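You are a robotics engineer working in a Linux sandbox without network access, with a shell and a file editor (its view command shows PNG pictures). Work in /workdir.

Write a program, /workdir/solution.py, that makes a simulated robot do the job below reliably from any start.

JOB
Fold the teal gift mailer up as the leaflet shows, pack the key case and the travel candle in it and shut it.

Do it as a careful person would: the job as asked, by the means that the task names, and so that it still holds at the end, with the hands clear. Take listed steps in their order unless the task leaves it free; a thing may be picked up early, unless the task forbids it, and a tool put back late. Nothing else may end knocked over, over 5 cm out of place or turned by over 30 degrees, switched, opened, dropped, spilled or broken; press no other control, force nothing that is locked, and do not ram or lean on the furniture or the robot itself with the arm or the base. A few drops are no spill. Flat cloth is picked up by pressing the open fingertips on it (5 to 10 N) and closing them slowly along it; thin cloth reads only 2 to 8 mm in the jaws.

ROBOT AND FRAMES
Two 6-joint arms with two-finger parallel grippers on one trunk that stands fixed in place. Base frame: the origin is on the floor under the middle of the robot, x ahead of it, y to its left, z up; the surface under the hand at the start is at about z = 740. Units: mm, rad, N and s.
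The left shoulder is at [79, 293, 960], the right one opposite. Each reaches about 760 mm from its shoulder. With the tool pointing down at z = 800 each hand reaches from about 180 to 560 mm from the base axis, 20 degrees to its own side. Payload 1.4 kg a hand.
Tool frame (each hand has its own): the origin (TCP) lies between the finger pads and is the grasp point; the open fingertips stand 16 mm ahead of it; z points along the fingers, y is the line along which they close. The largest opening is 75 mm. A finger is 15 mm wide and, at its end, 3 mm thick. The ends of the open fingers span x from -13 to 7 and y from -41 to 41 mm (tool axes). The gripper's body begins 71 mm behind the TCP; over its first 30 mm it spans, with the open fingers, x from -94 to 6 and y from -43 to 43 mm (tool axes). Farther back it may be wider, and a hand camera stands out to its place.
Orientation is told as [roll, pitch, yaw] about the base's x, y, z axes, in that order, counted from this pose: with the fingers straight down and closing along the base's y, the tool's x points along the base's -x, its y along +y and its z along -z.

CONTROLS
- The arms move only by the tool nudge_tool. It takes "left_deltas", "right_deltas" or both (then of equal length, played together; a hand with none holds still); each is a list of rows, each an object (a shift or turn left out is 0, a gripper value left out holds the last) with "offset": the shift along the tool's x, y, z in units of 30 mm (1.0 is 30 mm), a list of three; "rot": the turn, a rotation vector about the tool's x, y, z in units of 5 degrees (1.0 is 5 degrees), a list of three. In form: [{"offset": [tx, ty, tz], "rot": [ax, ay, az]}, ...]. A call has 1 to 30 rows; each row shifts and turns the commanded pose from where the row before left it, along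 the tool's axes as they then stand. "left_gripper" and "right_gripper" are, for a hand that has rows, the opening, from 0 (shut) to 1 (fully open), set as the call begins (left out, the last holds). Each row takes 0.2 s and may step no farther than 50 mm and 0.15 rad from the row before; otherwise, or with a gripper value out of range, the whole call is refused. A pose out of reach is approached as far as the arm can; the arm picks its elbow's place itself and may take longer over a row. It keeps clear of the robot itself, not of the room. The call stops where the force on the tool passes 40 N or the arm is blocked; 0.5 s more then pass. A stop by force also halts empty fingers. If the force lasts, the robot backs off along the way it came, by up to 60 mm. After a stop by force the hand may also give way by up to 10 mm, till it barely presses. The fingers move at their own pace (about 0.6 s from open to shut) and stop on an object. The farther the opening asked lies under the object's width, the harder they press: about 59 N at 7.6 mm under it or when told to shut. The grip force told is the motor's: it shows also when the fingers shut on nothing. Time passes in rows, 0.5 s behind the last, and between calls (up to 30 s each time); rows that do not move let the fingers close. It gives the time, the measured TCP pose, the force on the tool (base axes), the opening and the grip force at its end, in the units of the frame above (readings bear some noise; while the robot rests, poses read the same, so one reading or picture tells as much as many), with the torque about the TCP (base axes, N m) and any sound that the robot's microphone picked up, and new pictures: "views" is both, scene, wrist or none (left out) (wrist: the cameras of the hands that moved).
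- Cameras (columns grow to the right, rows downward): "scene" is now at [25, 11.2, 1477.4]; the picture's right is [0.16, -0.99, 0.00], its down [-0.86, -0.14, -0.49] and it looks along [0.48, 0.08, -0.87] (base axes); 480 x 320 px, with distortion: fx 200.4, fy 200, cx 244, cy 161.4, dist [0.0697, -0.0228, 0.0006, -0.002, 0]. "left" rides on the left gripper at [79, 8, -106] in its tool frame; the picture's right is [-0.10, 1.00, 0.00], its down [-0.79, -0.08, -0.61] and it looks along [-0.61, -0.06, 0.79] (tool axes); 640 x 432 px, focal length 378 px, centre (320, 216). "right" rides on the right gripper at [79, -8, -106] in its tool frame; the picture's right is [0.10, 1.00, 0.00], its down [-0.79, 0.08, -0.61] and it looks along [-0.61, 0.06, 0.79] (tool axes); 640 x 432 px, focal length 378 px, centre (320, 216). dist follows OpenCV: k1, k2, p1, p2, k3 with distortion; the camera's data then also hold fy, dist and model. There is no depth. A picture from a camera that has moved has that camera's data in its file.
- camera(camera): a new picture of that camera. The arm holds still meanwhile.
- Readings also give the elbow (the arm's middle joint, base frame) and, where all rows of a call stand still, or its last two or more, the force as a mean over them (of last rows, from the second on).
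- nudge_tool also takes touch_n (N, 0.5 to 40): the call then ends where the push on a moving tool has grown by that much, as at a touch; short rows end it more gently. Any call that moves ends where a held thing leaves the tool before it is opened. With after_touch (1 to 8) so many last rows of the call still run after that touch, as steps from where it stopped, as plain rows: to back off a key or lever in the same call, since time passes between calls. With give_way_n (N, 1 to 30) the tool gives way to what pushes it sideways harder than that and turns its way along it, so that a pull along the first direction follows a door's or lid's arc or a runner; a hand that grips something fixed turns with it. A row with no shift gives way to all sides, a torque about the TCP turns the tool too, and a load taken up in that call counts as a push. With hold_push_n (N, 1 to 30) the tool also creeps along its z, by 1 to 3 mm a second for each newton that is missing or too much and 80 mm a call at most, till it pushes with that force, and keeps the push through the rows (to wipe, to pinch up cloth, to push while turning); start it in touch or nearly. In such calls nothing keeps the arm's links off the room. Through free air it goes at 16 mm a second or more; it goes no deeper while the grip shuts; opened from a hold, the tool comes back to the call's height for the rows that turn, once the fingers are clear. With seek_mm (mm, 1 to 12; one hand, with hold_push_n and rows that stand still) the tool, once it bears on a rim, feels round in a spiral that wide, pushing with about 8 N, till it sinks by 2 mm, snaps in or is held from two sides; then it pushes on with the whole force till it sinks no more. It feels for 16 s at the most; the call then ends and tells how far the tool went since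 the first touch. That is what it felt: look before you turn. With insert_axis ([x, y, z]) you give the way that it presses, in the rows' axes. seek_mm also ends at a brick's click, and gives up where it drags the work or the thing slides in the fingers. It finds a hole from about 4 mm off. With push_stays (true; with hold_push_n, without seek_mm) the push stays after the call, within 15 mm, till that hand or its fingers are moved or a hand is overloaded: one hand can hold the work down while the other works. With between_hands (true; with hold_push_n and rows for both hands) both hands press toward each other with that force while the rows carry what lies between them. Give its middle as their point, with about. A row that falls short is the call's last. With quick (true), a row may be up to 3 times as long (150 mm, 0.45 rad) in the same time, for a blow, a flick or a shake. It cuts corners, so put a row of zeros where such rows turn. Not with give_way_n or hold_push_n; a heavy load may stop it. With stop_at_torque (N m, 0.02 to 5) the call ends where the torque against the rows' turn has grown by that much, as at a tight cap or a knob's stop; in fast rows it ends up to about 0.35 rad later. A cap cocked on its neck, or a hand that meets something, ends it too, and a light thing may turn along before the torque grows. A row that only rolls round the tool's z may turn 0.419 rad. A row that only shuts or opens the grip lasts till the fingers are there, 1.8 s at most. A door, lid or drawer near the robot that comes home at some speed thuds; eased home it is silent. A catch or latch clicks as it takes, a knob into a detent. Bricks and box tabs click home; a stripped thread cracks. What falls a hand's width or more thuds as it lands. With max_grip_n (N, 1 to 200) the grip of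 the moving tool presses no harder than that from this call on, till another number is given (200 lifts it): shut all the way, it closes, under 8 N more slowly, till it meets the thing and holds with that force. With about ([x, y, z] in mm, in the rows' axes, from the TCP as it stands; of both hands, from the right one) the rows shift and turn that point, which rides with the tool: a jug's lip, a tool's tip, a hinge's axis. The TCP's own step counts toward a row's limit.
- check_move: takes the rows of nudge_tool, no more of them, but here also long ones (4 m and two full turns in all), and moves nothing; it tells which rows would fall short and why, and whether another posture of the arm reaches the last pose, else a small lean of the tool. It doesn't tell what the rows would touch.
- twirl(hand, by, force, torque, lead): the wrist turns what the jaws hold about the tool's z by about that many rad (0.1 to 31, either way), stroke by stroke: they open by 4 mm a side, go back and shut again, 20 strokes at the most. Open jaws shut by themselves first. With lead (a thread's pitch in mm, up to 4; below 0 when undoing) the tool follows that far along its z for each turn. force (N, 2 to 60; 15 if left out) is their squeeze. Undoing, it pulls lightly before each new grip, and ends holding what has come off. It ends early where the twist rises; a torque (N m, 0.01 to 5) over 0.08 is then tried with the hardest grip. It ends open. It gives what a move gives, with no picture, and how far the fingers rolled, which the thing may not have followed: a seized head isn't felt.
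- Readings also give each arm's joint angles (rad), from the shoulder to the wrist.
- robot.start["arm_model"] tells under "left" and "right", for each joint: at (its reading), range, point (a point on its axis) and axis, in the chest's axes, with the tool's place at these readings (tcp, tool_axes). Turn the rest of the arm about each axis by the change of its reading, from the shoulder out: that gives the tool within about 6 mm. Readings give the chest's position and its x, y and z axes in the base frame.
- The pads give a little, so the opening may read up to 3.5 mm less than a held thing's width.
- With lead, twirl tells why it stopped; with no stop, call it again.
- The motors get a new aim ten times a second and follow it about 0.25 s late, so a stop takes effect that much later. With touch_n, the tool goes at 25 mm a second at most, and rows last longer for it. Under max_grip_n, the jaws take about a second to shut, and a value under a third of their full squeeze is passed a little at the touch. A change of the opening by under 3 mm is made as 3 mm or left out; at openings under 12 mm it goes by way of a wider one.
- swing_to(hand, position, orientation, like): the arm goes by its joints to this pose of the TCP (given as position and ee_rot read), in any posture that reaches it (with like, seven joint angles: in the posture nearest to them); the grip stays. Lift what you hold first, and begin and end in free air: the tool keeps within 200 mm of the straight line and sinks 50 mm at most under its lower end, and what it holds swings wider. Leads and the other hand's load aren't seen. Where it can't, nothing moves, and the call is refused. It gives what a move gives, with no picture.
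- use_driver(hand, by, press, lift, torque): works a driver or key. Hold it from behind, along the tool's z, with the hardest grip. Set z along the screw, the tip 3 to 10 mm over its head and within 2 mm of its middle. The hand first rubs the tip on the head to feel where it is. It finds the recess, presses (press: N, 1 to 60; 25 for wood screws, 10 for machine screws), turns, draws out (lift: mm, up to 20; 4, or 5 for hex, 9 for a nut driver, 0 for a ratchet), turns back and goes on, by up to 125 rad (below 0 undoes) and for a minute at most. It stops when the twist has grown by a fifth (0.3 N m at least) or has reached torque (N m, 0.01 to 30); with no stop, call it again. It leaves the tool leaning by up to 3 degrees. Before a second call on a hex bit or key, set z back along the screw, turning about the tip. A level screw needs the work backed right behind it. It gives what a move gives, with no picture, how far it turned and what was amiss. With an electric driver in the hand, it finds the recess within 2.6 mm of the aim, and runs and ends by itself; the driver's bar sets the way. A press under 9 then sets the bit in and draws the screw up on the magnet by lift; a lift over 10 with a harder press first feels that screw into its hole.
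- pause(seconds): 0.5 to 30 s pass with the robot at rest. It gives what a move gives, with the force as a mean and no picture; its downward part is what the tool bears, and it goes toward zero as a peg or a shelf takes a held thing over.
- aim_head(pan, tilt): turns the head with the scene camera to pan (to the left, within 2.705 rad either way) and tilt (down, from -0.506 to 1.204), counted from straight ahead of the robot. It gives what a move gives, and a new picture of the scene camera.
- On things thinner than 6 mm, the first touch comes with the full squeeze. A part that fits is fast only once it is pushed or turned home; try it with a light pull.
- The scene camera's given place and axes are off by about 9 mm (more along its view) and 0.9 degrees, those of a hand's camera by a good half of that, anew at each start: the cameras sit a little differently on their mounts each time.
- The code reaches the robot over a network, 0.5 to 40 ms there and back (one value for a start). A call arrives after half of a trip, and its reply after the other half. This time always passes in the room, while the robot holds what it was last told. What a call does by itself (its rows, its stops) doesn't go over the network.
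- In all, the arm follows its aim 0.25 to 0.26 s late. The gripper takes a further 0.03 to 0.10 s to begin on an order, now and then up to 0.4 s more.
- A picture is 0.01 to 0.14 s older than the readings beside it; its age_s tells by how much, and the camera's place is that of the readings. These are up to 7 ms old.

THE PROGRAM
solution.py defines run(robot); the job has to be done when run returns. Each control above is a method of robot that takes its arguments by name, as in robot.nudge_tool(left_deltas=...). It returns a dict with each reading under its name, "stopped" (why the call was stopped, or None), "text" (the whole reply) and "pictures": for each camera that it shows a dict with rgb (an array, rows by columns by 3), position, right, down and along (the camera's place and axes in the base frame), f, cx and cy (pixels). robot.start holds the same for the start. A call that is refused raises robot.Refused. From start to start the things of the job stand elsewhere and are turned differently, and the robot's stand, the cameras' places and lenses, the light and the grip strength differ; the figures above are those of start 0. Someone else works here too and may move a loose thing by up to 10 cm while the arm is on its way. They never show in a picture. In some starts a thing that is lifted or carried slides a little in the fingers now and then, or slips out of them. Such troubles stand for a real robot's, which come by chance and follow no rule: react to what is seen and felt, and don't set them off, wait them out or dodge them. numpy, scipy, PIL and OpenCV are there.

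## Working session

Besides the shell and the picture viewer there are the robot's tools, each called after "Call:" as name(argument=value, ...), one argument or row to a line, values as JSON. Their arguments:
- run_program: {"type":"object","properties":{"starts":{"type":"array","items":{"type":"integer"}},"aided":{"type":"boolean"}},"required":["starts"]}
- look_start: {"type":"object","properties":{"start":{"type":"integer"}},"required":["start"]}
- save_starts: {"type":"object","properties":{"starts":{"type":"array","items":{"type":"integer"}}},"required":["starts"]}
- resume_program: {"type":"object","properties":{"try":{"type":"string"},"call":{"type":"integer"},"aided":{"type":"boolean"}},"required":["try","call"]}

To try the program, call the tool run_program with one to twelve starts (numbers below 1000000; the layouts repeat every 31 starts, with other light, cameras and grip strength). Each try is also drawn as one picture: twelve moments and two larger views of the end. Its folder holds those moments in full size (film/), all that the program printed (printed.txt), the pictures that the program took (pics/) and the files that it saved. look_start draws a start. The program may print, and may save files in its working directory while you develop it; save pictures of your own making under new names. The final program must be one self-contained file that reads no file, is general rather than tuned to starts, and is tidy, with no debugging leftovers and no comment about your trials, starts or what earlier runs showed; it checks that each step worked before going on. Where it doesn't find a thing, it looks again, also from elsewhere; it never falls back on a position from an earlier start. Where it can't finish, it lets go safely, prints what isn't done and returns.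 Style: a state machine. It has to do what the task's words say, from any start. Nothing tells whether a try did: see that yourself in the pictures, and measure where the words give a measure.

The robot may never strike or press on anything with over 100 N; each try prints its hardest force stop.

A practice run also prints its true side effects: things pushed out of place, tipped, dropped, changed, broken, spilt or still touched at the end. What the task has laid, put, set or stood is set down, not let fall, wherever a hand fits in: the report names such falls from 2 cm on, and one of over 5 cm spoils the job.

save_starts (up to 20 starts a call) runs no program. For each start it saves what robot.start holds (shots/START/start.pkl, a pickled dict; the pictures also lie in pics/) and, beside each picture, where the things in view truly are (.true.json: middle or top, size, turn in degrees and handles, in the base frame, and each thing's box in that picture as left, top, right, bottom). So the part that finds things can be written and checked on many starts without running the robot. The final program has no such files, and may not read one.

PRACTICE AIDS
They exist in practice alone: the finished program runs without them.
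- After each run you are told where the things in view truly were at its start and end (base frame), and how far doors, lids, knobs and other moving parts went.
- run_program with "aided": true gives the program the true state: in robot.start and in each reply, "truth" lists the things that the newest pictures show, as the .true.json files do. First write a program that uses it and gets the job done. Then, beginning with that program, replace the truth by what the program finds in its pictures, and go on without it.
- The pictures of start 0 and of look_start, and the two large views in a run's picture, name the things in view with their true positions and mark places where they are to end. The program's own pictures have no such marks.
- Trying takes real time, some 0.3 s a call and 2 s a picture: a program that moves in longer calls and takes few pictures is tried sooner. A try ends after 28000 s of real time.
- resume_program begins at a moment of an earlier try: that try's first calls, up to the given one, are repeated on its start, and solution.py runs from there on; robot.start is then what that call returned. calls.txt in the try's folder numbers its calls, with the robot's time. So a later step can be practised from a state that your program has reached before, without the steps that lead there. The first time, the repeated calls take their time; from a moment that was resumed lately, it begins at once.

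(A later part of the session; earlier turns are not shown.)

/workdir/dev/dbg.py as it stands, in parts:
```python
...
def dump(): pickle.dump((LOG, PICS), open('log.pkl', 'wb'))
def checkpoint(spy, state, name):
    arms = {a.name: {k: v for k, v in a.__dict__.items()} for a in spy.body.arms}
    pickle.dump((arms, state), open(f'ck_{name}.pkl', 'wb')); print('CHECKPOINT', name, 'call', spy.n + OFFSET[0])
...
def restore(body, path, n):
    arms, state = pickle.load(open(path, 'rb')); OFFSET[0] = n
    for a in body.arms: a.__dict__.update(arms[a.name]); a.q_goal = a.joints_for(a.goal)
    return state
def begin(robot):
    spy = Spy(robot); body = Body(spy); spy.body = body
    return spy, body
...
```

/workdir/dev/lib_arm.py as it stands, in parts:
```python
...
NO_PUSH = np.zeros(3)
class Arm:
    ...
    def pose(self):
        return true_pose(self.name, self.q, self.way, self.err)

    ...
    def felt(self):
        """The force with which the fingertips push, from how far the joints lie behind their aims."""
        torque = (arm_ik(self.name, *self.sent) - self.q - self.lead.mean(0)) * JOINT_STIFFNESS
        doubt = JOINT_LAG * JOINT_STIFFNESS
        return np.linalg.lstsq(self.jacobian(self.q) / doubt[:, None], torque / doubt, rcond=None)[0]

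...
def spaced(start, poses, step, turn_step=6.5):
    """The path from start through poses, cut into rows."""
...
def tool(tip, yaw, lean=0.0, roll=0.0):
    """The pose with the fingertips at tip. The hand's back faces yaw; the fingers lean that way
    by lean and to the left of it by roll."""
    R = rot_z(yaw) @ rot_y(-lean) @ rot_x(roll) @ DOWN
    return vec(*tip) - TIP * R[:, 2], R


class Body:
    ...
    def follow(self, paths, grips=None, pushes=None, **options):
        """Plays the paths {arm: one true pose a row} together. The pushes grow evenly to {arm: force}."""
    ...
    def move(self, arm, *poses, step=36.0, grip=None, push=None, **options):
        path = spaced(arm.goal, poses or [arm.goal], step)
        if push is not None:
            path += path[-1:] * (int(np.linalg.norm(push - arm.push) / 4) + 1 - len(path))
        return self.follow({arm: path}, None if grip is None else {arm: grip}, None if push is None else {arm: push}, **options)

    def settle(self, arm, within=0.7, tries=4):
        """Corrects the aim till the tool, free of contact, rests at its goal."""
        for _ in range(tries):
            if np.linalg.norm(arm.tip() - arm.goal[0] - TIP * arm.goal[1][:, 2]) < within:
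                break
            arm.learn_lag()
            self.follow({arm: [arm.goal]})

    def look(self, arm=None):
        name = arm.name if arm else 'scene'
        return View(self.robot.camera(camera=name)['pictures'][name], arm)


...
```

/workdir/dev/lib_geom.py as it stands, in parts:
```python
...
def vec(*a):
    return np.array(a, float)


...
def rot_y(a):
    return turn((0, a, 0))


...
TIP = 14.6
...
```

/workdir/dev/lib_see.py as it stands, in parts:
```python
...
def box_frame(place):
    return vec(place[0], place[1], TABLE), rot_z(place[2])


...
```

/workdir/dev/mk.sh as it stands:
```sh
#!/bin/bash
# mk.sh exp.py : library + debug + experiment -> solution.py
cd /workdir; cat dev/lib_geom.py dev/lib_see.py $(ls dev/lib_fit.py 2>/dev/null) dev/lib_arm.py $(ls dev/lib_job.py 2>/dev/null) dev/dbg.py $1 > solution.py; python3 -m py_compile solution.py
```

View /workdir/start0/pics/000_scene.png

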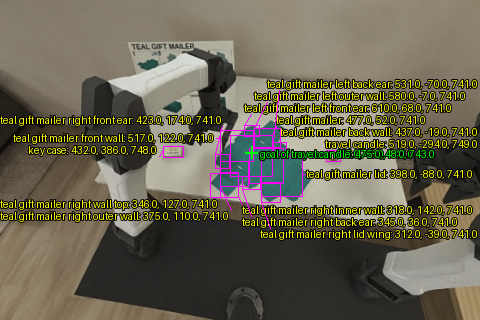

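```bash
cd /workdir; ls v | head -50; ls runs; cat dev/show.py dev/zoom.py; cat dev/e5.py; cat dev/e8.py; ls runs/026_start3; cat shots/3/pics/*scene.true.json | head -c 3000
```

```text
a.png
b.png
cal.pkl
coll_s.pkl
mounts.pkl
sheet0.png
sheet1.png
002_start1
004_start7
005_start7
006_start11
007_start1
007_start11
007_start29
007_start3
008_start11
009_start3
010_start3
011_start3
012_start3
013_start3
014_start3
015_start3
016_start3
017_start3
018_start3
019_start3
020_start3
021_start3
022_start3
023_start3
024_start3
025_start3
026_start3
import sys,glob,cv2,numpy as np,os
# usage: show.py RUN idx,idx.. [cols] [scale]   (indices into pics taken after the start; 'all')
run=sorted(glob.glob(f'runs/{sys.argv[1]}*'))[-1] if sys.argv[1]!='last' else sorted(glob.glob('runs/*'),key=lambda s:int(os.path.basename(s).split('_')[0]))[-1]
fs=sorted([f for f in glob.glob(run+'/pics/*.png') if not os.path.basename(f).startswith('000')],key=lambda f:(int(os.path.basename(f).split('_')[0]),f))
a=sys.argv[2]
idx=range(len(fs)) if a=='all' else (range(len(fs))[slice(*[int(x) if x else None for x in a.split(':')])] if ':' in a else [int(i) for i in a.split(',')])
cols=int(sys.argv[3]) if len(sys.argv)>3 else 2;sc=float(sys.argv[4]) if len(sys.argv)>4 else 1
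W,H=int(640*sc),int(432*sc);ims=[]
for i in idx:
    im=cv2.imread(fs[i])
    if 'scene' in fs[i]: pass
    im=cv2.resize(im,(W,H),interpolation=cv2.INTER_AREA if sc<1 and 'scene' not in fs[i] else cv2.INTER_CUBIC)
    im=(255*(im/255.)**0.75).astype('uint8')
    cv2.putText(im,f'{i}:'+os.path.basename(fs[i])[:-4],(3,14),0,0.5,(0,0,255),1);ims.append(im)
while len(ims)%cols:ims.append(np.zeros((H,W,3),'uint8'))
cv2.imwrite('v/a.png',np.vstack([np.hstack(ims[i:i+cols]) for i in range(0,len(ims),cols)]));print(run,len(fs))
import sys,glob,cv2,numpy as np,os
# zoom.py RUN idx,.. x0 y0 w h scale cols
run=sorted(glob.glob(f'runs/{sys.argv[1]}*'))[-1] if sys.argv[1]!='last' else sorted(glob.glob('runs/*'),key=lambda s:int(os.path.basename(s).split('_')[0]))[-1]
fs=sorted([f for f in glob.glob(run+'/pics/*.png') if not os.path.basename(f).startswith('000')],key=lambda f:(int(os.path.basename(f).split('_')[0]),f))
x,y,w,h,sc,cols=map(int,sys.argv[3:9]);ims=[]
for i in map(int,sys.argv[2].split(',')):
    im=cv2.resize(cv2.imread(fs[i])[y:y+h,x:x+w],None,fx=sc,fy=sc,interpolation=cv2.INTER_CUBIC);im=(255*(im/255.)**0.7).astype('uint8')
    cv2.putText(im,f'{i}',(3,14),0,0.5,(0,0,255),1);ims.append(im)
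while len(ims)%cols:ims.append(ims[0]*0)
cv2.imwrite('v/a.png',np.vstack([np.hstack(ims[i:i+cols]) for i in range(0,len(ims),cols)]))
def run(robot):
    spy, b = begin(robot)
    try:
        place = restore(b, '/workdir/runs/015_start3/ck_side.pkl', 71)
        L, R = b.left, b.right
        o, A = box_frame(place); W = lambda x, y, z: o + A @ vec(x, y, z); Y = place[2] + 90
        w = 50
        off = vec(0, -w / 2, TIP)
        def P(x, z, roll=15, lean=0):
            Rm = tool((0, 0, 0), Y, 0, roll)[1] @ rot_y(lean)
            return W(x, 24, z) - Rm @ off, Rm
        def loc():
            p, Rm = R.pose(); return A.T @ (p + Rm @ off - o)
        def rep(n, pic=0):
            if pic: b.look(R)
            if pic > 1: b.look()
            print(n, loc(), A.T @ R.felt(), tangles(spy, pic).split('|')[0] if pic else '')
        def C(th, r, roll=15, lean=0): return P(88.2 + r * np.cos(np.radians(th)), 1.3 + r * np.sin(np.radians(th)), roll, lean)
        for name, r0, r1, lean, N, quick in [('quick', 15, 15, 0, 4, 1), ('flat', 2, 2, 0, 4, 0), ('lean+', 15, 15, 20, 4, 0), ('lean-', 15, 15, -20, 4, 0), ('flat lean', 2, 20, 20, 4, 0), ('hard', 10, 10, 0, 7, 0)]:
            print('==', name)
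            b.move(R, P(214, 30, r0), grip=w); b.move(R, P(214, 5, r0), step=10); b.settle(R)
            b.move(R, P(214, 0.5, r0), step=2, push=vec(0, 0, -2))
            b.move(R, P(210.4, 0.5, r0), step=1, push=A @ vec(-N - 1, 0, -2)); rep('pushed')
            if quick:
                b.move(R, C(3, 122), step=2, push=A @ vec(-N, 0, 0))
                b.move(R, C(10, 122), C(18, 121), step=8); rep(18, 1)
            else:
                b.move(R, C(3, 122, r0), step=2, push=A @ vec(-N, 0, 0)); rep(3)
                b.move(R, C(4, 122, r1, lean), step=0.4); rep(4, 1)
                for th in (10, 14, 18):
                    b.move(R, C(th, 121.5, r1, lean), step=3); rep(th, th == 18)
            spy.pause(seconds=4); b.move(R); rep('waited', 1)
            b.move(R, C(2, 122, r1, lean), step=10, push=NO_PUSH); b.move(R, P(220, 12, r1, lean), step=5)
        rep('end', 1)
    finally: dump()
def run(robot):
    spy, b = begin(robot)
    try:
        place = restore(b, '/workdir/runs/022_start3/ck_held.pkl', 38)
        L, R = b.left, b.right
        o, A = box_frame(place); W = lambda x, y, z: o + A @ vec(x, y, z); Y = place[2] + 90
        w = 32
        off = vec(0, w / 2, TIP)
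        def P(y, z, roll=15, lean=0, yaw=0, x=28):
            Rm = tool((0, 0, 0), Y + 90 + yaw, 0, -roll)[1] @ rot_y(-lean)
            return W(x, y, z) - Rm @ off, Rm
        def loc(f):
            p, Rm = R.pose(); return A.T @ (p + Rm @ f - o)
        def rep(n): print(n, loc(off)[1:], (A.T @ R.felt())[1:], 'card', round(TRUTH['front wall']['now'] * 1.02, 1), end=' | ')
        first = True
        for roll, N in ((12, 5), (0, 5), (12, 8)):
            print('\n== roll', roll, 'N', N)
            b.move(R, P(-114, 30, roll), grip=w, push=NO_PUSH); b.move(R, P(-114, 6, roll), step=10); b.settle(R)
            if first: b.look(R); first = False
            b.move(R, P(-113, 0.8, roll), step=2, push=vec(0, 0, -1)); rep('down')
            b.move(R, P(-108, 0.8, roll), step=1, push=A @ vec(0, N, -1.5)); rep('pushed')
            for z in (3, 6, 8, 10, 12, 14, 16, 18, 21):
                b.move(R, P(-108 + z * z / 120, z, roll), step=1, push=A @ vec(0, N, 0)); rep(z)
                if loc(off)[1] > -98: break
    except Failure as e: print("FAIL", e)
    finally: dump()
calls.txt
ck_up.pkl
film
film.png
log.pkl
pics
printed.txt
solution.py
{"time_s": 0.0, "things": [{"name": "teal gift mailer", "centre": [376.0, -16.0, 741.0], "size": [176.0, 103.0, 3.0], "yaw": -82.0, "tilt": 0, "foot_top_z": [740.0, 743.0], "box": [211, 161, 269, 199]}, {"name": "key case", "centre": [475.0, 291.0, 748.0], "size": [75.0, 45.0, 17.0], "yaw": -176.0, "tilt": 0, "foot_top_z": [740.0, 757.0], "box": [139, 146, 155, 169]}, {"name": "teal gift mailer inside", "top": [380.0, -15.0, 743.0], "size": [132.0, 76.0], "yaw": -82.0}, {"name": "travel candle", "centre": [473.0, -322.0, 749.0], "size": [49.0, 49.0, 18.0], "yaw": -135.0, "tilt": 0, "foot_top_z": [740.0, 758.0], "box": [317, 141, 333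, 156]}, {"name": "teal gift mailer left outer wall", "centre": [359.0, 101.0, 741.0], "moves": "turns", "axis": [0.99, 0.15, 0.0], "pivot": [363.0, 72.0, 741.0], "now": -0.0, "shut_open": [90.0, 0.0], "box": [192, 170, 215, 203]}, {"name": "teal gift mailer left wall top", "centre": [354.0, 133.0, 741.0], "moves": "turns", "axis": [0.99, 0.15, 0.0], "pivot": [354.0, 130.0, 741.0], "now": -0.0, "shut_open": [90.0, 0.0], "box": [191, 174, 196, 202]}, {"name": "teal gift mailer left front ear", "centre": [282.0, 79.0, 741.0], "handles": [[283.0, 96.0, 741.0]], "moves": "turns", "axis": [0.99, 0.15, 0.0], "pivot": [283.0, 56.0, 741.0], "now": -0.0, "shut_open": [90.0, 0.0], "box": [201, 200, 219, 217]}, {"name": "teal gift mailer left inner wall", "centre": [349.0, 165.0, 741.0], "handles": [[346.0, 186.0, 741.0]], "moves": "turns", "axis": [0.99, 0.15, 0.0], "pivot": [353.0, 137.0, 741.0], "now": -0.0, "shut_open": [90.0, 0.0], "box": [173, 175, 194, 205]}, {"name": "teal gift mailer left back ear", "centre": [439.0, 102.0, 741.0], "handles": [[433.0, 118.0, 741.0]], "moves": "turns", "axis": [0.99, 0.15, 0.0], "pivot": [444.0, 80.0, 741.0], "now": 0.0, "shut_open": [90.0, 0.0], "box": [196, 157, 211, 172]}, {"name": "teal gift mailer front wall", "centre": [296.0, -28.0, 741.0], "moves": "turns", "axis": [-0.15, 0.99, 0.0], "pivot": [325.0, -23.0, 741.0], "now": 0.0, "shut_open": [90.0, 0.0], "box": [216, 188, 273, 216]}, {"name": "teal gift mailer back wall", "centre": [456.0, -4.0, 741.0], "moves": "turns", "axis": [0.15, -0.99, 0.0], "pivot": [427.0, -8.0, 741.0], "now": -0.0, "shut_open": [90.0, 0.0], "box": [210, 147, 261, 170]}, {"name": "teal gift mailer left lid wing", "centre": [520.0, 105.0, 741.0], "handles": [[528.0, 127.0, 741.0]], "moves": "turns", "axis": [0.99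, 0.15, 0.0], "pivot": [522.0, 83.0, 741.0], "now": 0.0, "shut_open": [90.0, 0.0], "box": [198, 137, 211, 155]}, {"name": "teal gift mailer lid", "centre": [535.0, 7.0, 741.0], "moves": "turns", "axis": [0.15, -0.99, 0.0], "pivot": [485.0, 0.0, 741.0], "now": -0.0, "shut_open": [90.0, 0.0], "box": [211, 126, 254, 155]}, {"name": "teal gift mailer right front ear", "centre": [313.0, -134.0, 741.0], "handles": [[319.0, -150.0, 741.0]], "moves": "turns", "axis": [-0.99, -0.15, 0.0], "pivot": [307.0, -112.0, 741.0], "now": -0.0, "shut_open": [90.0, 0.0]
```

```bash
cd /workdir; python3 - <<'E'
import json,glob,numpy as np
t=json.load(open(glob.glob('shots/3/pics/*scene.true.json')[0]))
c=np.array([376.3,-15.7]);a=np.radians(-81.5);R=np.array([[np.cos(a),-np.sin(a)],[np.sin(a),np.cos(a)]])
for th in t['things']:
    h=[np.round(R.T@(np.array(x[:2])-c),1) for x in th.get('handles',[])]
    print(th['name'],h,{k:v for k,v in th.items() if k not in('name','box','centre','axis','pivot','handles','moves')})
print([k for k in t])
E
ls start0/pics; cat runs/026_start3/printed.txt; tail -5 runs/026_start3/calls.txt
```

```text
teal gift mailer [] {'size': [176.0, 103.0, 3.0], 'yaw': -82.0, 'tilt': 0, 'foot_top_z': [740.0, 743.0]}
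key case [] {'size': [75.0, 45.0, 17.0], 'yaw': -176.0, 'tilt': 0, 'foot_top_z': [740.0, 757.0]}
teal gift mailer inside [] {'top': [380.0, -15.0, 743.0], 'size': [132.0, 76.0], 'yaw': -82.0}
travel candle [] {'size': [49.0, 49.0, 18.0], 'yaw': -135.0, 'tilt': 0, 'foot_top_z': [740.0, 758.0]}
teal gift mailer left outer wall [] {'now': -0.0, 'shut_open': [90.0, 0.0]}
teal gift mailer left wall top [] {'now': -0.0, 'shut_open': [90.0, 0.0]}
teal gift mailer left front ear [array([-124.3,  -75.8])] {'now': -0.0, 'shut_open': [90.0, 0.0]}
teal gift mailer left inner wall [array([-2.04e+02, -2.00e-01])] {'now': -0.0, 'shut_open': [90.0, 0.0]}
teal gift mailer left back ear [array([-123.9,   75.8])] {'now': 0.0, 'shut_open': [90.0, 0.0]}
teal gift mailer front wall [] {'now': 0.0, 'shut_open': [90.0, 0.0]}
teal gift mailer back wall [] {'now': -0.0, 'shut_open': [90.0, 0.0]}
teal gift mailer left lid wing [array([-118.7,  171.1])] {'now': 0.0, 'shut_open': [90.0, 0.0]}
teal gift mailer lid [] {'now': -0.0, 'shut_open': [90.0, 0.0]}
teal gift mailer right front ear [array([124.4, -76.5])] {'now': -0.0, 'shut_open': [90.0, 0.0]}
teal gift mailer right outer wall [] {'now': -0.0, 'shut_open': [90.0, 0.0]}
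teal gift mailer right back ear [array([124.8,  75.1])] {'now': 0.0, 'shut_open': [90.0, 0.0]}
['time_s', 'things']
000_left.json
000_left.png
000_right.json
000_right.png
000_scene.json
000_scene.png
pushed [210.   22.1   1.5] [-5.5  0.2 -4.9] [0.0, -0.1, 0.0] [376.0, -16.0, 741.0] 0
4 [210.1  22.2   7.5] [-3.3  0.1  1.4] [2.0, 0.8, 0.6] [376.0, -16.0, 741.0] 0
5 [209.7  20.8  10.8] [-3.6  0.7 -0.8] [1.9, 1.5, 1.3] [376.0, -16.0, 741.0] 0
rolled [211.   21.2  13.7] [-2.1 -0.2  2.2] [2.9, 2.0, 1.7] [376.0, -16.0, 741.0] 0
in [193.   24.5  27.9] [-0.4 -1.2  0.1] [0.0, 0.9, 1.1] [376.0, -16.0, 741.0] 0
25 [177.8  26.3  43.8] [-0.2 -1.2 -0.9] [0.0, 0.9, 1.1] [376.0, -16.0, 741.0] 0
35 [169.6  27.7  59.4] [ 0.1 -1.   0.1] [0.0, 0.9, 1.1] [376.0, -16.0, 741.0] 0
45 [159.   23.5  70.3] [-0.2 -0.8  0.1] [0.0, 0.9, 1.1] [376.0, -16.0, 741.0] 0
back [186.6  24.8  18.1] [ 0.5 -0.3 -0.2] [0.0, 0.9, 1.1] [376.0, -16.0, 741.0] 0
('th', 60) [133.4  24.3  77.6] [-0.5  0.2  0.2] [0.0, 0.9, 1.1] [376.0, -16.0, 741.0] 0
off [173.   26.7  32.9] [ 0.3  0.1 -0.3] [0.0, 0.9, 1.1] [376.0, -16.0, 741.0] 0
('th', 90) [89.2 25.4 91. ] [-1.2 -0.1 -1. ] [0.0, 0.9, 1.1] [376.0, -16.0, 741.0] 0
off [172.4  23.9  32.5] [ 0.5  0.1 -0.2] [0.0, 0.9, 1.1] [376.0, -16.0, 741.0] 0
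wait [172.4  23.9  32.5] [ 0.5  0.1 -0.2] [0.0, 0.9, 1.1] [376.0, -15.0, 741.0] 0
CHECKPOINT up call 107
103 130.4 s camera
104 134.0 s nudge_tool
105 134.0 s camera
106 134.0 s camera
107 149.5 s pause
```

View /workdir/runs/026_start3/film.png

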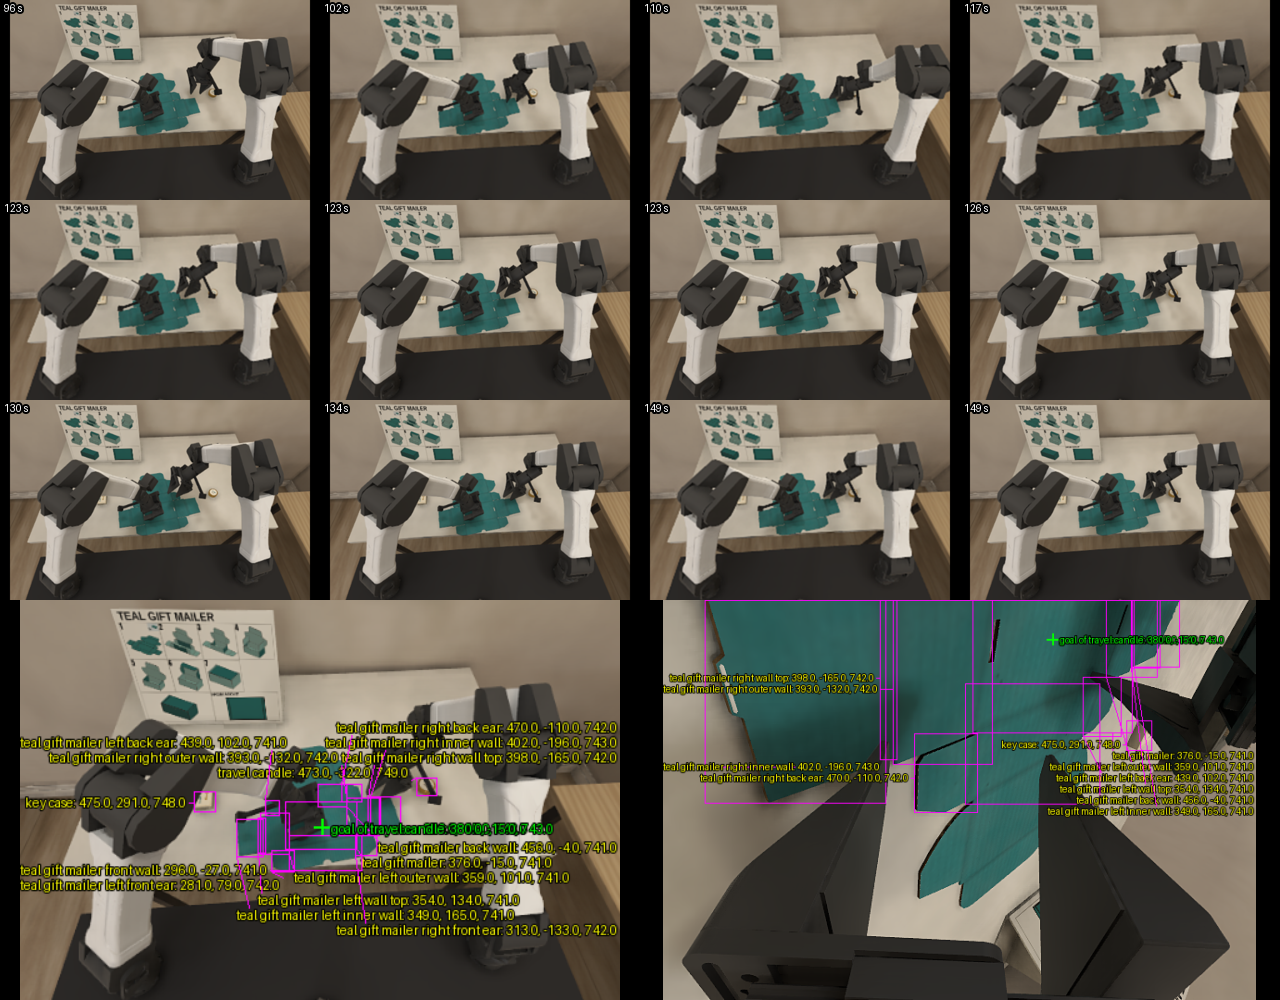

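```bash
cd /workdir; cat > dev/e10.py <<'E'
def run(robot):
    spy, b = begin(robot)
    try:
        place = restore(b, '/workdir/runs/026_start3/ck_up.pkl', 107)
        L, R = b.left, b.right
        o, A = box_frame(place); W = lambda x, y, z: o + A @ vec(x, y, z); Y = place[2] + 90
        w = 75
        off = vec(0, -w / 2, TIP)
        def P(x, z, roll=15, lean=0):
            Rm = tool((0, 0, 0), Y, 0, roll)[1] @ rot_y(lean)
            return W(x, 24, z) - Rm @ off, Rm
        def loc():
            p, Rm = R.pose(); return A.T @ (p + Rm @ off - o)
        def rep(n, pic=0):
            if pic: b.look(R)
            if pic > 1: b.look()
            a = [TRUTH['right ' + k]['now'] if TRUTH['right ' + k]['n'] == spy.n else np.nan for k in ('outer wall', 'wall top', 'inner wall')]
            c = np.radians(np.cumsum(a)); e = vec(88.2 + np.cos(c) @ (59.2, 6.7, 56.3), 1.3 + np.sin(c) @ (59.2, 6.7, 56.3))
            print(n, loc()[::2], (A.T @ R.felt())[::2], a, 'edge', e)
        def slow(*poses, rate=2.0, step=2.0, push=None):
            b.follow({R: spaced(R.goal, poses, step, rate)}, None, None if push is None else {R: push})
        def C(th, r, roll=15, lean=0): return P(88.2 + r * np.cos(np.radians(th)), 1.3 + r * np.sin(np.radians(th)), roll, lean)
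        b.move(R, P(216, 30, 30), grip=w); b.move(R, P(216, 5, 30), step=10); b.settle(R); rep('over', 1)
        b.move(R, P(215, 0.5, 30), step=2, push=vec(0, 0, -2)); rep('down')
        b.move(R, P(207, 0.5, 30), step=1, push=A @ vec(-3, 0, -2)); rep('pushed')
        slow(C(4, 116, 35), push=A @ vec(-1, 0, 0)); rep(4)
        slow(C(10, 108, 45), push=NO_PUSH); rep(10, 1)
        for th in (20, 30, 45):
            slow(C(th, 100, 45, 0), step=4, rate=4); rep(th)
            slow(C(2, 108, 45, 0), step=4); rep('back')
        slow(P(225, 5, 45)); rep('off', 2)
        checkpoint(spy, place, 'up')
    except Failure as e: print("FAIL", e)
    finally: dump()
E
dev/mk.sh dev/e10.py
```

```text
(no output)
```

Call:
resume_program(
  try="runs/026_start3",
  call=107,
  aided=true,
)

```text
start 3: the program ran to its end; ended at 184 s after 20 calls; force stops 0; side effects: gift is still touched; picture: runs/027_start3/film.png
truly, at the start (base frame, mm): teal gift mailer middle [376.0, -16.0, 741.0], turned -82.0 degrees; key case middle [475.0, 291.0, 748.0], turned -176.0 degrees; teal gift mailer inside top [380.0, -15.0, 743.0], turned -82.0 degrees; travel candle middle [473.0, -322.0, 749.0], turned -135.0 degrees; teal gift mailer left outer wall middle [359.0, 101.0, 741.0], turned to -0.0 degrees (shut 90.0, open 0.0); teal gift mailer left wall top middle [354.0, 133.0, 741.0], turned to -0.0 degrees (shut 90.0, open 0.0); teal gift mailer left front ear middle [282.0, 79.0, 741.0], turned to -0.0 degrees (shut 90.0, open 0.0); teal gift mailer left inner wall middle [349.0, 165.0, 741.0], turned to -0.0 degrees (shut 90.0, open 0.0); teal gift mailer left back ear middle [439.0, 102.0, 741.0], turned to 0.0 degrees (shut 90.0, open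 0.0); teal gift mailer front wall middle [296.0, -28.0, 741.0], turned to 0.0 degrees (shut 90.0, open 0.0); teal gift mailer back wall middle [456.0, -4.0, 741.0], turned to -0.0 degrees (shut 90.0, open 0.0); teal gift mailer left lid wing middle [520.0, 105.0, 741.0], turned to 0.0 degrees (shut 90.0, open 0.0); teal gift mailer lid middle [535.0, 7.0, 741.0], turned to -0.0 degrees (shut 90.0, open 0.0); teal gift mailer right front ear middle [313.0, -134.0, 741.0], turned to -0.0 degrees (shut 90.0, open 0.0); teal gift mailer right outer wall middle [393.0, -133.0, 741.0], turned to -0.0 degrees (shut 90.0, open 0.0); teal gift mailer right back ear middle [470.0, -111.0, 741.0], turned to 0.0 degrees (shut 90.0, open 0.0)
truly, at the end (base frame, mm): teal gift mailer middle [376.0, -15.0, 741.0], turned -82.0 degrees; key case middle [475.0, 291.0, 748.0], turned -176.0 degrees; teal gift mailer inside top [380.0, -15.0, 743.0], turned -82.0 degrees; travel candle middle [473.0, -322.0, 749.0], turned -135.0 degrees; teal gift mailer right inner wall middle [402.0, -193.0, 765.0], turned to 1.4 degrees (shut 90.0, open 0.0); teal gift mailer left outer wall middle [358.0, 101.0, 741.0], turned to 0.0 degrees (shut 90.0, open 0.0); teal gift mailer right wall top middle [398.0, -163.0, 756.0], turned to 1.3 degrees (shut 90.0, open 0.0); teal gift mailer left front ear middle [281.0, 79.0, 742.0], turned to 0.0 degrees (shut 90.0, open 0.0); teal gift mailer left back ear middle [439.0, 102.0, 741.0], turned to 0.0 degrees (shut 90.0, open 0.0); teal gift mailer left wall top middle [354.0, 134.0, 741.0], turned to -0.0 degrees (shut 90.0, open 0.0); teal gift mailer front wall middle [296.0, -27.0, 741.0], turned to 0.0 degrees (shut 90.0, open 0.0); teal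 gift mailer right outer wall middle [393.0, -131.0, 749.0], turned to 13.7 degrees (shut 90.0, open 0.0); teal gift mailer back wall middle [456.0, -4.0, 741.0], turned to 0.0 degrees (shut 90.0, open 0.0); teal gift mailer right back ear middle [470.0, -110.0, 742.0], turned to -0.0 degrees (shut 90.0, open 0.0); teal gift mailer left inner wall middle [349.0, 165.0, 741.0], turned to -0.0 degrees (shut 90.0, open 0.0); teal gift mailer right front ear middle [313.0, -133.0, 742.0], turned to -0.0 degrees (shut 90.0, open 0.0)
truly, parts that move: teal gift mailer left outer wall turns from 90 (shut) to 0 (open) degrees: -0 at the start, -0 to -0 on the way, 0 at the end; teal gift mailer left wall top turns from 90 (shut) to 0 (open) degrees: -0 at the start, -0 to -0 on the way, -0 at the end; teal gift mailer left front ear turns from 90 (shut) to 0 (open) degrees: -0 at the start, -0 to -0 on the way, 0 at the end; teal gift mailer left inner wall turns from 90 (shut) to 0 (open) degrees: -0 at the start, -0 to -0 on the way, -0 at the end; teal gift mailer left back ear turns from 90 (shut) to 0 (open) degrees: 0 at the start, 0 to 0 on the way, 0 at the end; teal gift mailer front wall turns from 90 (shut) to 0 (open) degrees: 0 at the start, 0 to 0 on the way, 0 at the end; teal gift mailer back wall turns from 90 (shut) to 0 (open) degrees: -0 at the start, -0 to -0 on the way, 0 at the end; teal gift mailer left lid wing turns from 90 (shut) to 0 (open) degrees: 0 at the start, 0 to 0 on the way, 0 at the end
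over [216.    4.6] [0.5 1.3] [0.0, 0.9, 1.1] edge [210.4   3.4]
down [215.8   1.9] [-0.8 -2.7] [0.0, 0.9, 1.1] edge [210.4   3.4]
pushed [210.7   2. ] [-5.  -4.3] [0.2, 0.9, 1.1] edge [210.4   3.8]
4 [208.3   8.6] [-1.5  1.4] [3.4, 1.5, 1.2] edge [210.   11.4]
10 [200.   16.9] [-0.9  1. ] [8.1, 4.5, 4.0] edge [207.3  27.2]
20 [190.   31.8] [-2.5 -0.3] [13.4, 8.3, 7.5] edge [201.2  45. ]
back [198.2   3.3] [0.  0.6] [4.3, 3.2, 3.0] edge [209.2  16.9]
30 [180.8  45.7] [-1.6  0.5] [20.7, 9.1, 8.1] edge [193.8  60.1]
back [198.9   4.8] [-0.5 -0.3] [6.4, 1.3, 1.4] edge [209.3  17.7]
45 [165.4  66. ] [-1.8  0.3] [34.7, 8.0, 6.9] edge [178.3  82.4]
back [197.6   4.9] [-0.2 -0.5] [13.7, 1.3, 1.4] edge [206.2  33. ]
off [225.6   4.9] [-0.  -0.5] [13.7, 1.3, 1.4] edge [206.2  33. ]
CHECKPOINT up call 127
```

```bash
cd /workdir
cat > dev/e10.py <<'E'
def run(robot):
    spy, b = begin(robot)
    try:
        place = restore(b, '/workdir/runs/027_start3/ck_up.pkl', 127)
        L, R = b.left, b.right
        o, A = box_frame(place); W = lambda x, y, z: o + A @ vec(x, y, z); Y = place[2] + 90
        w = 40
        off = vec(0, -w / 2, TIP)
        def P(x, z, roll=15, lean=0):
            Rm = tool((0, 0, 0), Y, 0, roll)[1] @ rot_y(lean)
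            return W(x, 0, z) - Rm @ off, Rm
        def loc():
            p, Rm = R.pose(); return A.T @ (p + Rm @ off - o)
        def rep(n, pic=0):
            if pic: b.look(R)
            if pic > 1: b.look()
            a = [TRUTH['right ' + k]['now'] if TRUTH['right ' + k]['n'] == spy.n else np.nan for k in ('outer wall', 'wall top', 'inner wall')]
            print(n, loc()[::2], (A.T @ R.felt())[::2], a, TRUTH['']['tilt'])
        def slow(*poses, rate=2.0, step=2.0, push=None):
            b.follow({R: spaced(R.goal, poses, step, rate)}, None, None if push is None else {R: push})
        def C(th, r, roll=15, lean=0): return P(88.2 + r * np.cos(np.radians(th)), 1.3 + r * np.sin(np.radians(th)), roll, lean)
        b.move(L, push=NO_PUSH); b.move(L, tool(W(-50, 0, 30), Y), step=10)
        b.move(L, tool(W(-45, 0, 25), Y, 10, -40), grip=0); b.move(L, tool(W(-45, 0, 4), Y, 10, -40), step=8); b.move(L, push=vec(0, 0, -16))
        b.move(R, P(225, 8, 45), grip=w); b.look(); b.look()
        slow(C(6, 105, 45), step=6)
        last = 6
        for th, back in ((60, 15), (80, 35), (100, 55), (120, 70), (135, 80)):
            slow(*[C(t, 100, 45) for t in np.arange(last, th + 1, 5)], step=12); rep(th)
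            if th == 100: spy.pause(seconds=10); rep('held')
            slow(*[C(t, 104, 45) for t in np.arange(th, back - 1, -5)], step=12); rep('back')
            spy.pause(seconds=5); rep('wait')
            last = back
        spy.pause(seconds=30); rep('wait30'); spy.pause(seconds=30); rep('wait60', 2)
        checkpoint(spy, place, 'up')
    except Failure as e: print("FAIL", e)
    finally: dump()
E
dev/mk.sh dev/e10.py
```

```text
(no output)
```

Call:
resume_program(
  try="runs/027_start3",
  call=127,
  aided=true,
)

```text
start 3: the program ran to its end; ended at 325 s after 29 calls; force stops 0; side effects: gift is still touched; gift right inner is still touched; picture: runs/028_start3/film.png
truly, at the start (base frame, mm): teal gift mailer middle [376.0, -16.0, 741.0], turned -82.0 degrees; key case middle [475.0, 291.0, 748.0], turned -176.0 degrees; teal gift mailer inside top [380.0, -15.0, 743.0], turned -82.0 degrees; travel candle middle [473.0, -322.0, 749.0], turned -135.0 degrees; teal gift mailer left outer wall middle [359.0, 101.0, 741.0], turned to -0.0 degrees (shut 90.0, open 0.0); teal gift mailer left wall top middle [354.0, 133.0, 741.0], turned to -0.0 degrees (shut 90.0, open 0.0); teal gift mailer left front ear middle [282.0, 79.0, 741.0], turned to -0.0 degrees (shut 90.0, open 0.0); teal gift mailer left inner wall middle [349.0, 165.0, 741.0], turned to -0.0 degrees (shut 90.0, open 0.0); teal gift mailer left back ear middle [439.0, 102.0, 741.0], turned to 0.0 degrees (shut 90.0, open 0.0); teal gift mailer front wall middle [296.0, -28.0, 741.0], turned to 0.0 degrees (shut 90.0, open 0.0); teal gift mailer back wall middle [456.0, -4.0, 741.0], turned to -0.0 degrees (shut 90.0, open 0.0); teal gift mailer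 left lid wing middle [520.0, 105.0, 741.0], turned to 0.0 degrees (shut 90.0, open 0.0); teal gift mailer lid middle [535.0, 7.0, 741.0], turned to -0.0 degrees (shut 90.0, open 0.0); teal gift mailer right front ear middle [313.0, -134.0, 741.0], turned to -0.0 degrees (shut 90.0, open 0.0); teal gift mailer right outer wall middle [393.0, -133.0, 741.0], turned to -0.0 degrees (shut 90.0, open 0.0); teal gift mailer right back ear middle [470.0, -111.0, 741.0], turned to 0.0 degrees (shut 90.0, open 0.0)
truly, at the end (base frame, mm): teal gift mailer middle [376.0, -15.0, 741.0], turned -82.0 degrees; key case middle [475.0, 291.0, 748.0], turned -176.0 degrees; teal gift mailer inside top [380.0, -15.0, 743.0], turned -82.0 degrees; travel candle middle [473.0, -322.0, 749.0], turned -135.0 degrees; teal gift mailer right inner wall middle [391.0, -120.0, 834.0], turned to 1.9 degrees (shut 90.0, open 0.0); teal gift mailer left outer wall middle [358.0, 101.0, 741.0], turned to 0.0 degrees (shut 90.0, open 0.0); teal gift mailer right wall top middle [391.0, -115.0, 803.0], turned to 2.0 degrees (shut 90.0, open 0.0); teal gift mailer left front ear middle [281.0, 79.0, 742.0], turned to 0.0 degrees (shut 90.0, open 0.0); teal gift mailer front wall middle [296.0, -27.0, 742.0], turned to 0.0 degrees (shut 90.0, open 0.0); teal gift mailer left wall top middle [354.0, 134.0, 741.0], turned to -0.0 degrees (shut 90.0, open 0.0); teal gift mailer left back ear middle [439.0, 102.0, 741.0], turned to 0.0 degrees (shut 90.0, open 0.0); teal gift mailer right outer wall middle [390.0, -109.0, 771.0], turned to 78.1 degrees (shut 90.0, open 0.0); teal gift mailer back wall middle [456.0, -4.0, 741.0], turned to 0.0 degrees (shut 90.0, open 0.0); teal gift mailer left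 inner wall middle [349.0, 165.0, 741.0], turned to 0.0 degrees (shut 90.0, open 0.0); teal gift mailer right back ear middle [470.0, -110.0, 742.0], turned to -0.0 degrees (shut 90.0, open 0.0); teal gift mailer right front ear middle [313.0, -133.0, 742.0], turned to -0.0 degrees (shut 90.0, open 0.0)
truly, parts that move: teal gift mailer left outer wall turns from 90 (shut) to 0 (open) degrees: -0 at the start, -0 to -0 on the way, 0 at the end; teal gift mailer left wall top turns from 90 (shut) to 0 (open) degrees: -0 at the start, -0 to -0 on the way, -0 at the end; teal gift mailer left front ear turns from 90 (shut) to 0 (open) degrees: -0 at the start, -0 to -0 on the way, 0 at the end; teal gift mailer left inner wall turns from 90 (shut) to 0 (open) degrees: -0 at the start, -0 to -0 on the way, 0 at the end; teal gift mailer left back ear turns from 90 (shut) to 0 (open) degrees: 0 at the start, 0 to 0 on the way, 0 at the end; teal gift mailer front wall turns from 90 (shut) to 0 (open) degrees: 0 at the start, 0 to 0 on the way, 0 at the end; teal gift mailer back wall turns from 90 (shut) to 0 (open) degrees: -0 at the start, -0 to -0 on the way, 0 at the end; teal gift mailer left lid wing turns from 90 (shut) to 0 (open) degrees: 0 at the start, 0 to 0 on the way, 0 at the end
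60 [148.8  83.2] [-2.  -0.3] [50.2, 6.0, 5.0] 0
back [189.3  28.4] [ 0.2 -0.1] [21.7, 1.3, 1.4] 0
wait [189.3  28.4] [ 0.2 -0.1] [21.7, 1.3, 1.4] 0
80 [110.6  99.8] [-2.4 -0.6] [74.9, 5.1, 4.0] 0
back [176.7  61. ] [-1.  -1.1] [34.9, 1.4, 1.5] 0
wait [176.7  61. ] [-1.  -1.1] [34.8, 1.4, 1.4] 0
100 [ 74.3 101.7] [-2.1 -1.6] [96.1, 4.2, 3.2] 0
held [ 74.3 101.7] [-2.1 -1.6] [96.2, 4.2, 3.2] 0
back [151.4  87.7] [-1.3 -0.9] [54.3, 1.4, 1.4] 0
wait [151.4  87.7] [-1.3 -0.9] [54.3, 1.4, 1.4] 0
120 [41.1 90.7] [-3. -3.] [116.8, 3.4, 2.6] 0
back [125.7  98.7] [-0.4  0.3] [68.6, 2.0, 1.9] 0
wait [125.7  98.7] [-0.4  0.3] [68.4, 2.0, 1.9] 0
135 [18.9 75.2] [-2.4 -2.6] [132.4, 3.1, 2.3] 0
back [107.8 104.2] [-0.1  0.6] [78.8, 2.0, 1.9] 0
wait [107.8 104.2] [-0.1  0.6] [78.7, 2.0, 1.9] 0
wait30 [107.8 104.2] [-0.1  0.6] [78.3, 2.0, 1.9] 0
wait60 [107.8 104.2] [-0.1  0.6] [78.1, 2.0, 1.9] 0
CHECKPOINT up call 156
```

```bash
cd /workdir; python3 - <<'E'
s=open('dev/e10.py').read()
i=s.index("        b.move(L, push=NO_PUSH)"); j=s.index("        checkpoint(")
s=s[:i]+'''        b.look()
        slow(*[C(t, 104, 45) for t in np.arange(75, 30, -5)], step=12); rep('free'); spy.pause(seconds=20); rep('wait')
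        for t in (50, 60, 70, 80, 90, 100, 110, 120, 130):
            slow(C(t - 5, 100, 45), C(t, 100, 45), step=12); rep(t)
        spy.pause(seconds=30); rep('held')
        slow(*[C(t, 104, 45) for t in np.arange(130, 30, -5)], step=12); rep('free'); spy.pause(seconds=20); rep('wait')
        slow(*[C(t, 100, 45) for t in np.arange(40, 156, 5)], step=12); rep('155')
        slow(*[C(t, 104, 45) for t in np.arange(150, 30, -5)], step=12); rep('free'); spy.pause(seconds=20); rep('wait')
'''+s[j:]
s=s.replace("027_start3/ck_up.pkl', 127","028_start3/ck_up.pkl', 156")
open('dev/e10.py','w').write(s)
E
dev/mk.sh dev/e10.py
```

```text
(no output)
```

Call:
resume_program(
  try="runs/028_start3",
  call=156,
  aided=true,
)

```text
start 3: the program ran to its end; ended at 443 s after 18 calls; force stops 0; side effects: gift is still touched; gift right inner is still touched; picture: runs/029_start3/film.png
truly, at the start (base frame, mm): teal gift mailer middle [376.0, -16.0, 741.0], turned -82.0 degrees; key case middle [475.0, 291.0, 748.0], turned -176.0 degrees; teal gift mailer inside top [380.0, -15.0, 743.0], turned -82.0 degrees; travel candle middle [473.0, -322.0, 749.0], turned -135.0 degrees; teal gift mailer left outer wall middle [359.0, 101.0, 741.0], turned to -0.0 degrees (shut 90.0, open 0.0); teal gift mailer left wall top middle [354.0, 133.0, 741.0], turned to -0.0 degrees (shut 90.0, open 0.0); teal gift mailer left front ear middle [282.0, 79.0, 741.0], turned to -0.0 degrees (shut 90.0, open 0.0); teal gift mailer left inner wall middle [349.0, 165.0, 741.0], turned to -0.0 degrees (shut 90.0, open 0.0); teal gift mailer left back ear middle [439.0, 102.0, 741.0], turned to 0.0 degrees (shut 90.0, open 0.0); teal gift mailer front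 wall middle [296.0, -28.0, 741.0], turned to 0.0 degrees (shut 90.0, open 0.0); teal gift mailer back wall middle [456.0, -4.0, 741.0], turned to -0.0 degrees (shut 90.0, open 0.0); teal gift mailer left lid wing middle [520.0, 105.0, 741.0], turned to 0.0 degrees (shut 90.0, open 0.0); teal gift mailer lid middle [535.0, 7.0, 741.0], turned to -0.0 degrees (shut 90.0, open 0.0); teal gift mailer right front ear middle [313.0, -134.0, 741.0], turned to -0.0 degrees (shut 90.0, open 0.0); teal gift mailer right outer wall middle [393.0, -133.0, 741.0], turned to -0.0 degrees (shut 90.0, open 0.0); teal gift mailer right back ear middle [470.0, -111.0, 741.0], turned to 0.0 degrees (shut 90.0, open 0.0)
truly, at the end (base frame, mm): teal gift mailer middle [376.0, -15.0, 741.0], turned -82.0 degrees; key case middle [475.0, 291.0, 748.0], turned -176.0 degrees; teal gift mailer inside top [380.0, -15.0, 743.0], turned -82.0 degrees; travel candle middle [473.0, -322.0, 749.0], turned -135.0 degrees; teal gift mailer right inner wall middle [397.0, -157.0, 818.0], turned to -0.0 degrees (shut 90.0, open 0.0); teal gift mailer right wall top middle [394.0, -140.0, 791.0], turned to 3.6 degrees (shut 90.0, open 0.0); teal gift mailer left outer wall middle [358.0, 101.0, 741.0], turned to 0.0 degrees (shut 90.0, open 0.0); teal gift mailer right outer wall middle [391.0, -120.0, 765.0], turned to 52.8 degrees (shut 90.0, open 0.0); teal gift mailer left front ear middle [281.0, 79.0, 741.0], turned to 0.0 degrees (shut 90.0, open 0.0); teal gift mailer front wall middle [296.0, -27.0, 741.0], turned to 0.0 degrees (shut 90.0, open 0.0); teal gift mailer left wall top middle [354.0, 134.0, 741.0], turned to -0.0 degrees (shut 90.0, open 0.0); teal gift mailer left back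 ear middle [439.0, 103.0, 741.0], turned to 0.0 degrees (shut 90.0, open 0.0); teal gift mailer back wall middle [456.0, -3.0, 741.0], turned to 0.0 degrees (shut 90.0, open 0.0); teal gift mailer left inner wall middle [349.0, 166.0, 741.0], turned to 0.0 degrees (shut 90.0, open 0.0); teal gift mailer right front ear middle [313.0, -133.0, 742.0], turned to 0.0 degrees (shut 90.0, open 0.0); teal gift mailer right back ear middle [470.0, -110.0, 742.0], turned to -0.0 degrees (shut 90.0, open 0.0)
truly, parts that move: teal gift mailer left outer wall turns from 90 (shut) to 0 (open) degrees: -0 at the start, -0 to -0 on the way, 0 at the end; teal gift mailer left wall top turns from 90 (shut) to 0 (open) degrees: -0 at the start, -0 to -0 on the way, -0 at the end; teal gift mailer left front ear turns from 90 (shut) to 0 (open) degrees: -0 at the start, -0 to -0 on the way, 0 at the end; teal gift mailer left inner wall turns from 90 (shut) to 0 (open) degrees: -0 at the start, -0 to -0 on the way, 0 at the end; teal gift mailer left back ear turns from 90 (shut) to 0 (open) degrees: 0 at the start, 0 to 0 on the way, 0 at the end; teal gift mailer front wall turns from 90 (shut) to 0 (open) degrees: 0 at the start, 0 to 0 on the way, 0 at the end; teal gift mailer back wall turns from 90 (shut) to 0 (open) degrees: -0 at the start, -0 to -0 on the way, 0 at the end; teal gift mailer left lid wing turns from 90 (shut) to 0 (open) degrees: 0 at the start, 0 to 0 on the way, 0 at the end
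free [174.4  63.3] [-0.4 -1.1] [54.5, 0.5, 0.6] 0
wait [174.4  63.3] [-0.4 -1.1] [54.1, 0.5, 0.6] 0
50 [155.8  78. ] [-2.  -1.4] [54.1, 0.5, 0.6] 0
60 [141.2  88.3] [-1.8 -0.8] [59.2, 0.5, 0.6] 0
70 [125.3  96.5] [-1.9 -0.9] [69.1, 0.5, 0.6] 0
80 [108.8 101.2] [-2.3 -1.3] [79.0, 0.5, 0.6] 0
90 [ 91.1 103.1] [-2.2 -1.5] [88.9, 0.5, 0.6] 0
100 [ 73.8 102.3] [-2.4 -1.8] [98.6, 1.0, 0.6] 0
110 [ 56.7 100. ] [-2.8 -2.6] [107.7, 1.5, 1.0] 0
120 [41.3 88.7] [-3.  -2.5] [118.2, 1.9, 1.3] 0
130 [25.9 79.6] [-2.5 -2.3] [128.1, 2.4, 1.7] 0
held [25.9 79.6] [-2.5 -2.3] [129.0, 2.4, 1.7] 0
free [173.9  63. ] [-0.4 -1.3] [54.9, 0.1, 0.3] 0
wait [173.9  63. ] [-0.4 -1.3] [54.5, 0.1, 0.2] 0
155 [ 0.5 49.4] [-4.1 -3.9] [141.5, 18.3, 12.4] 0
free [174.4  63.6] [-0.5 -1.1] [53.2, 3.6, 0.0] 0
wait [174.4  63.6] [-0.5 -1.1] [52.8, 3.6, -0.0] 0
CHECKPOINT up call 174
```

```bash
cd /workdir; python3 - <<'E'
s=open('dev/e10.py').read()
i=s.index("        b.look()\n        slow(*[C(t, 104, 45) for t in np.arange(75"); j=s.index("        checkpoint(")
s=s[:i]+'''        b.move(L, push=NO_PUSH); b.move(L, tool(W(-50, 0, 30), Y), step=10)
        b.move(L, tool(W(-55, 0, 25), Y, 10, -45), grip=0); b.move(L, tool(W(-55, 0, 4), Y, 10, -45), step=8); b.move(L, push=vec(0, 0, -16))
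        b.move(R, P(225, 8, 45), grip=w); b.look()
        slow(C(6, 105, 45), step=6)
        last = 6
        for th, back, hold in ((78, 25, 0), (94, 35, 0), (94, 35, 30), (114, 45, 0), (128, 52, 0), (128, 52, 30), (140, 58, 0)):
            slow(*[C(t, 100, 45) for t in np.linspace(last, th, 14)], step=14)
            if hold: spy.pause(seconds=hold)
            rep(th)
            slow(*[C(t, 106, 45) for t in np.linspace(th, back, 14)], step=14); rep('back')
            last = back
        spy.pause(seconds=30); rep('wait30')
        slow(C(back, 135, 45), step=14); rep('free')
'''+s[j:]
s=s.replace("028_start3/ck_up.pkl', 156","027_start3/ck_up.pkl', 127").replace("w = 40","w = 75")
open('dev/e10.py','w').write(s)
E
dev/mk.sh dev/e10.py
```

```text
(no output)
```

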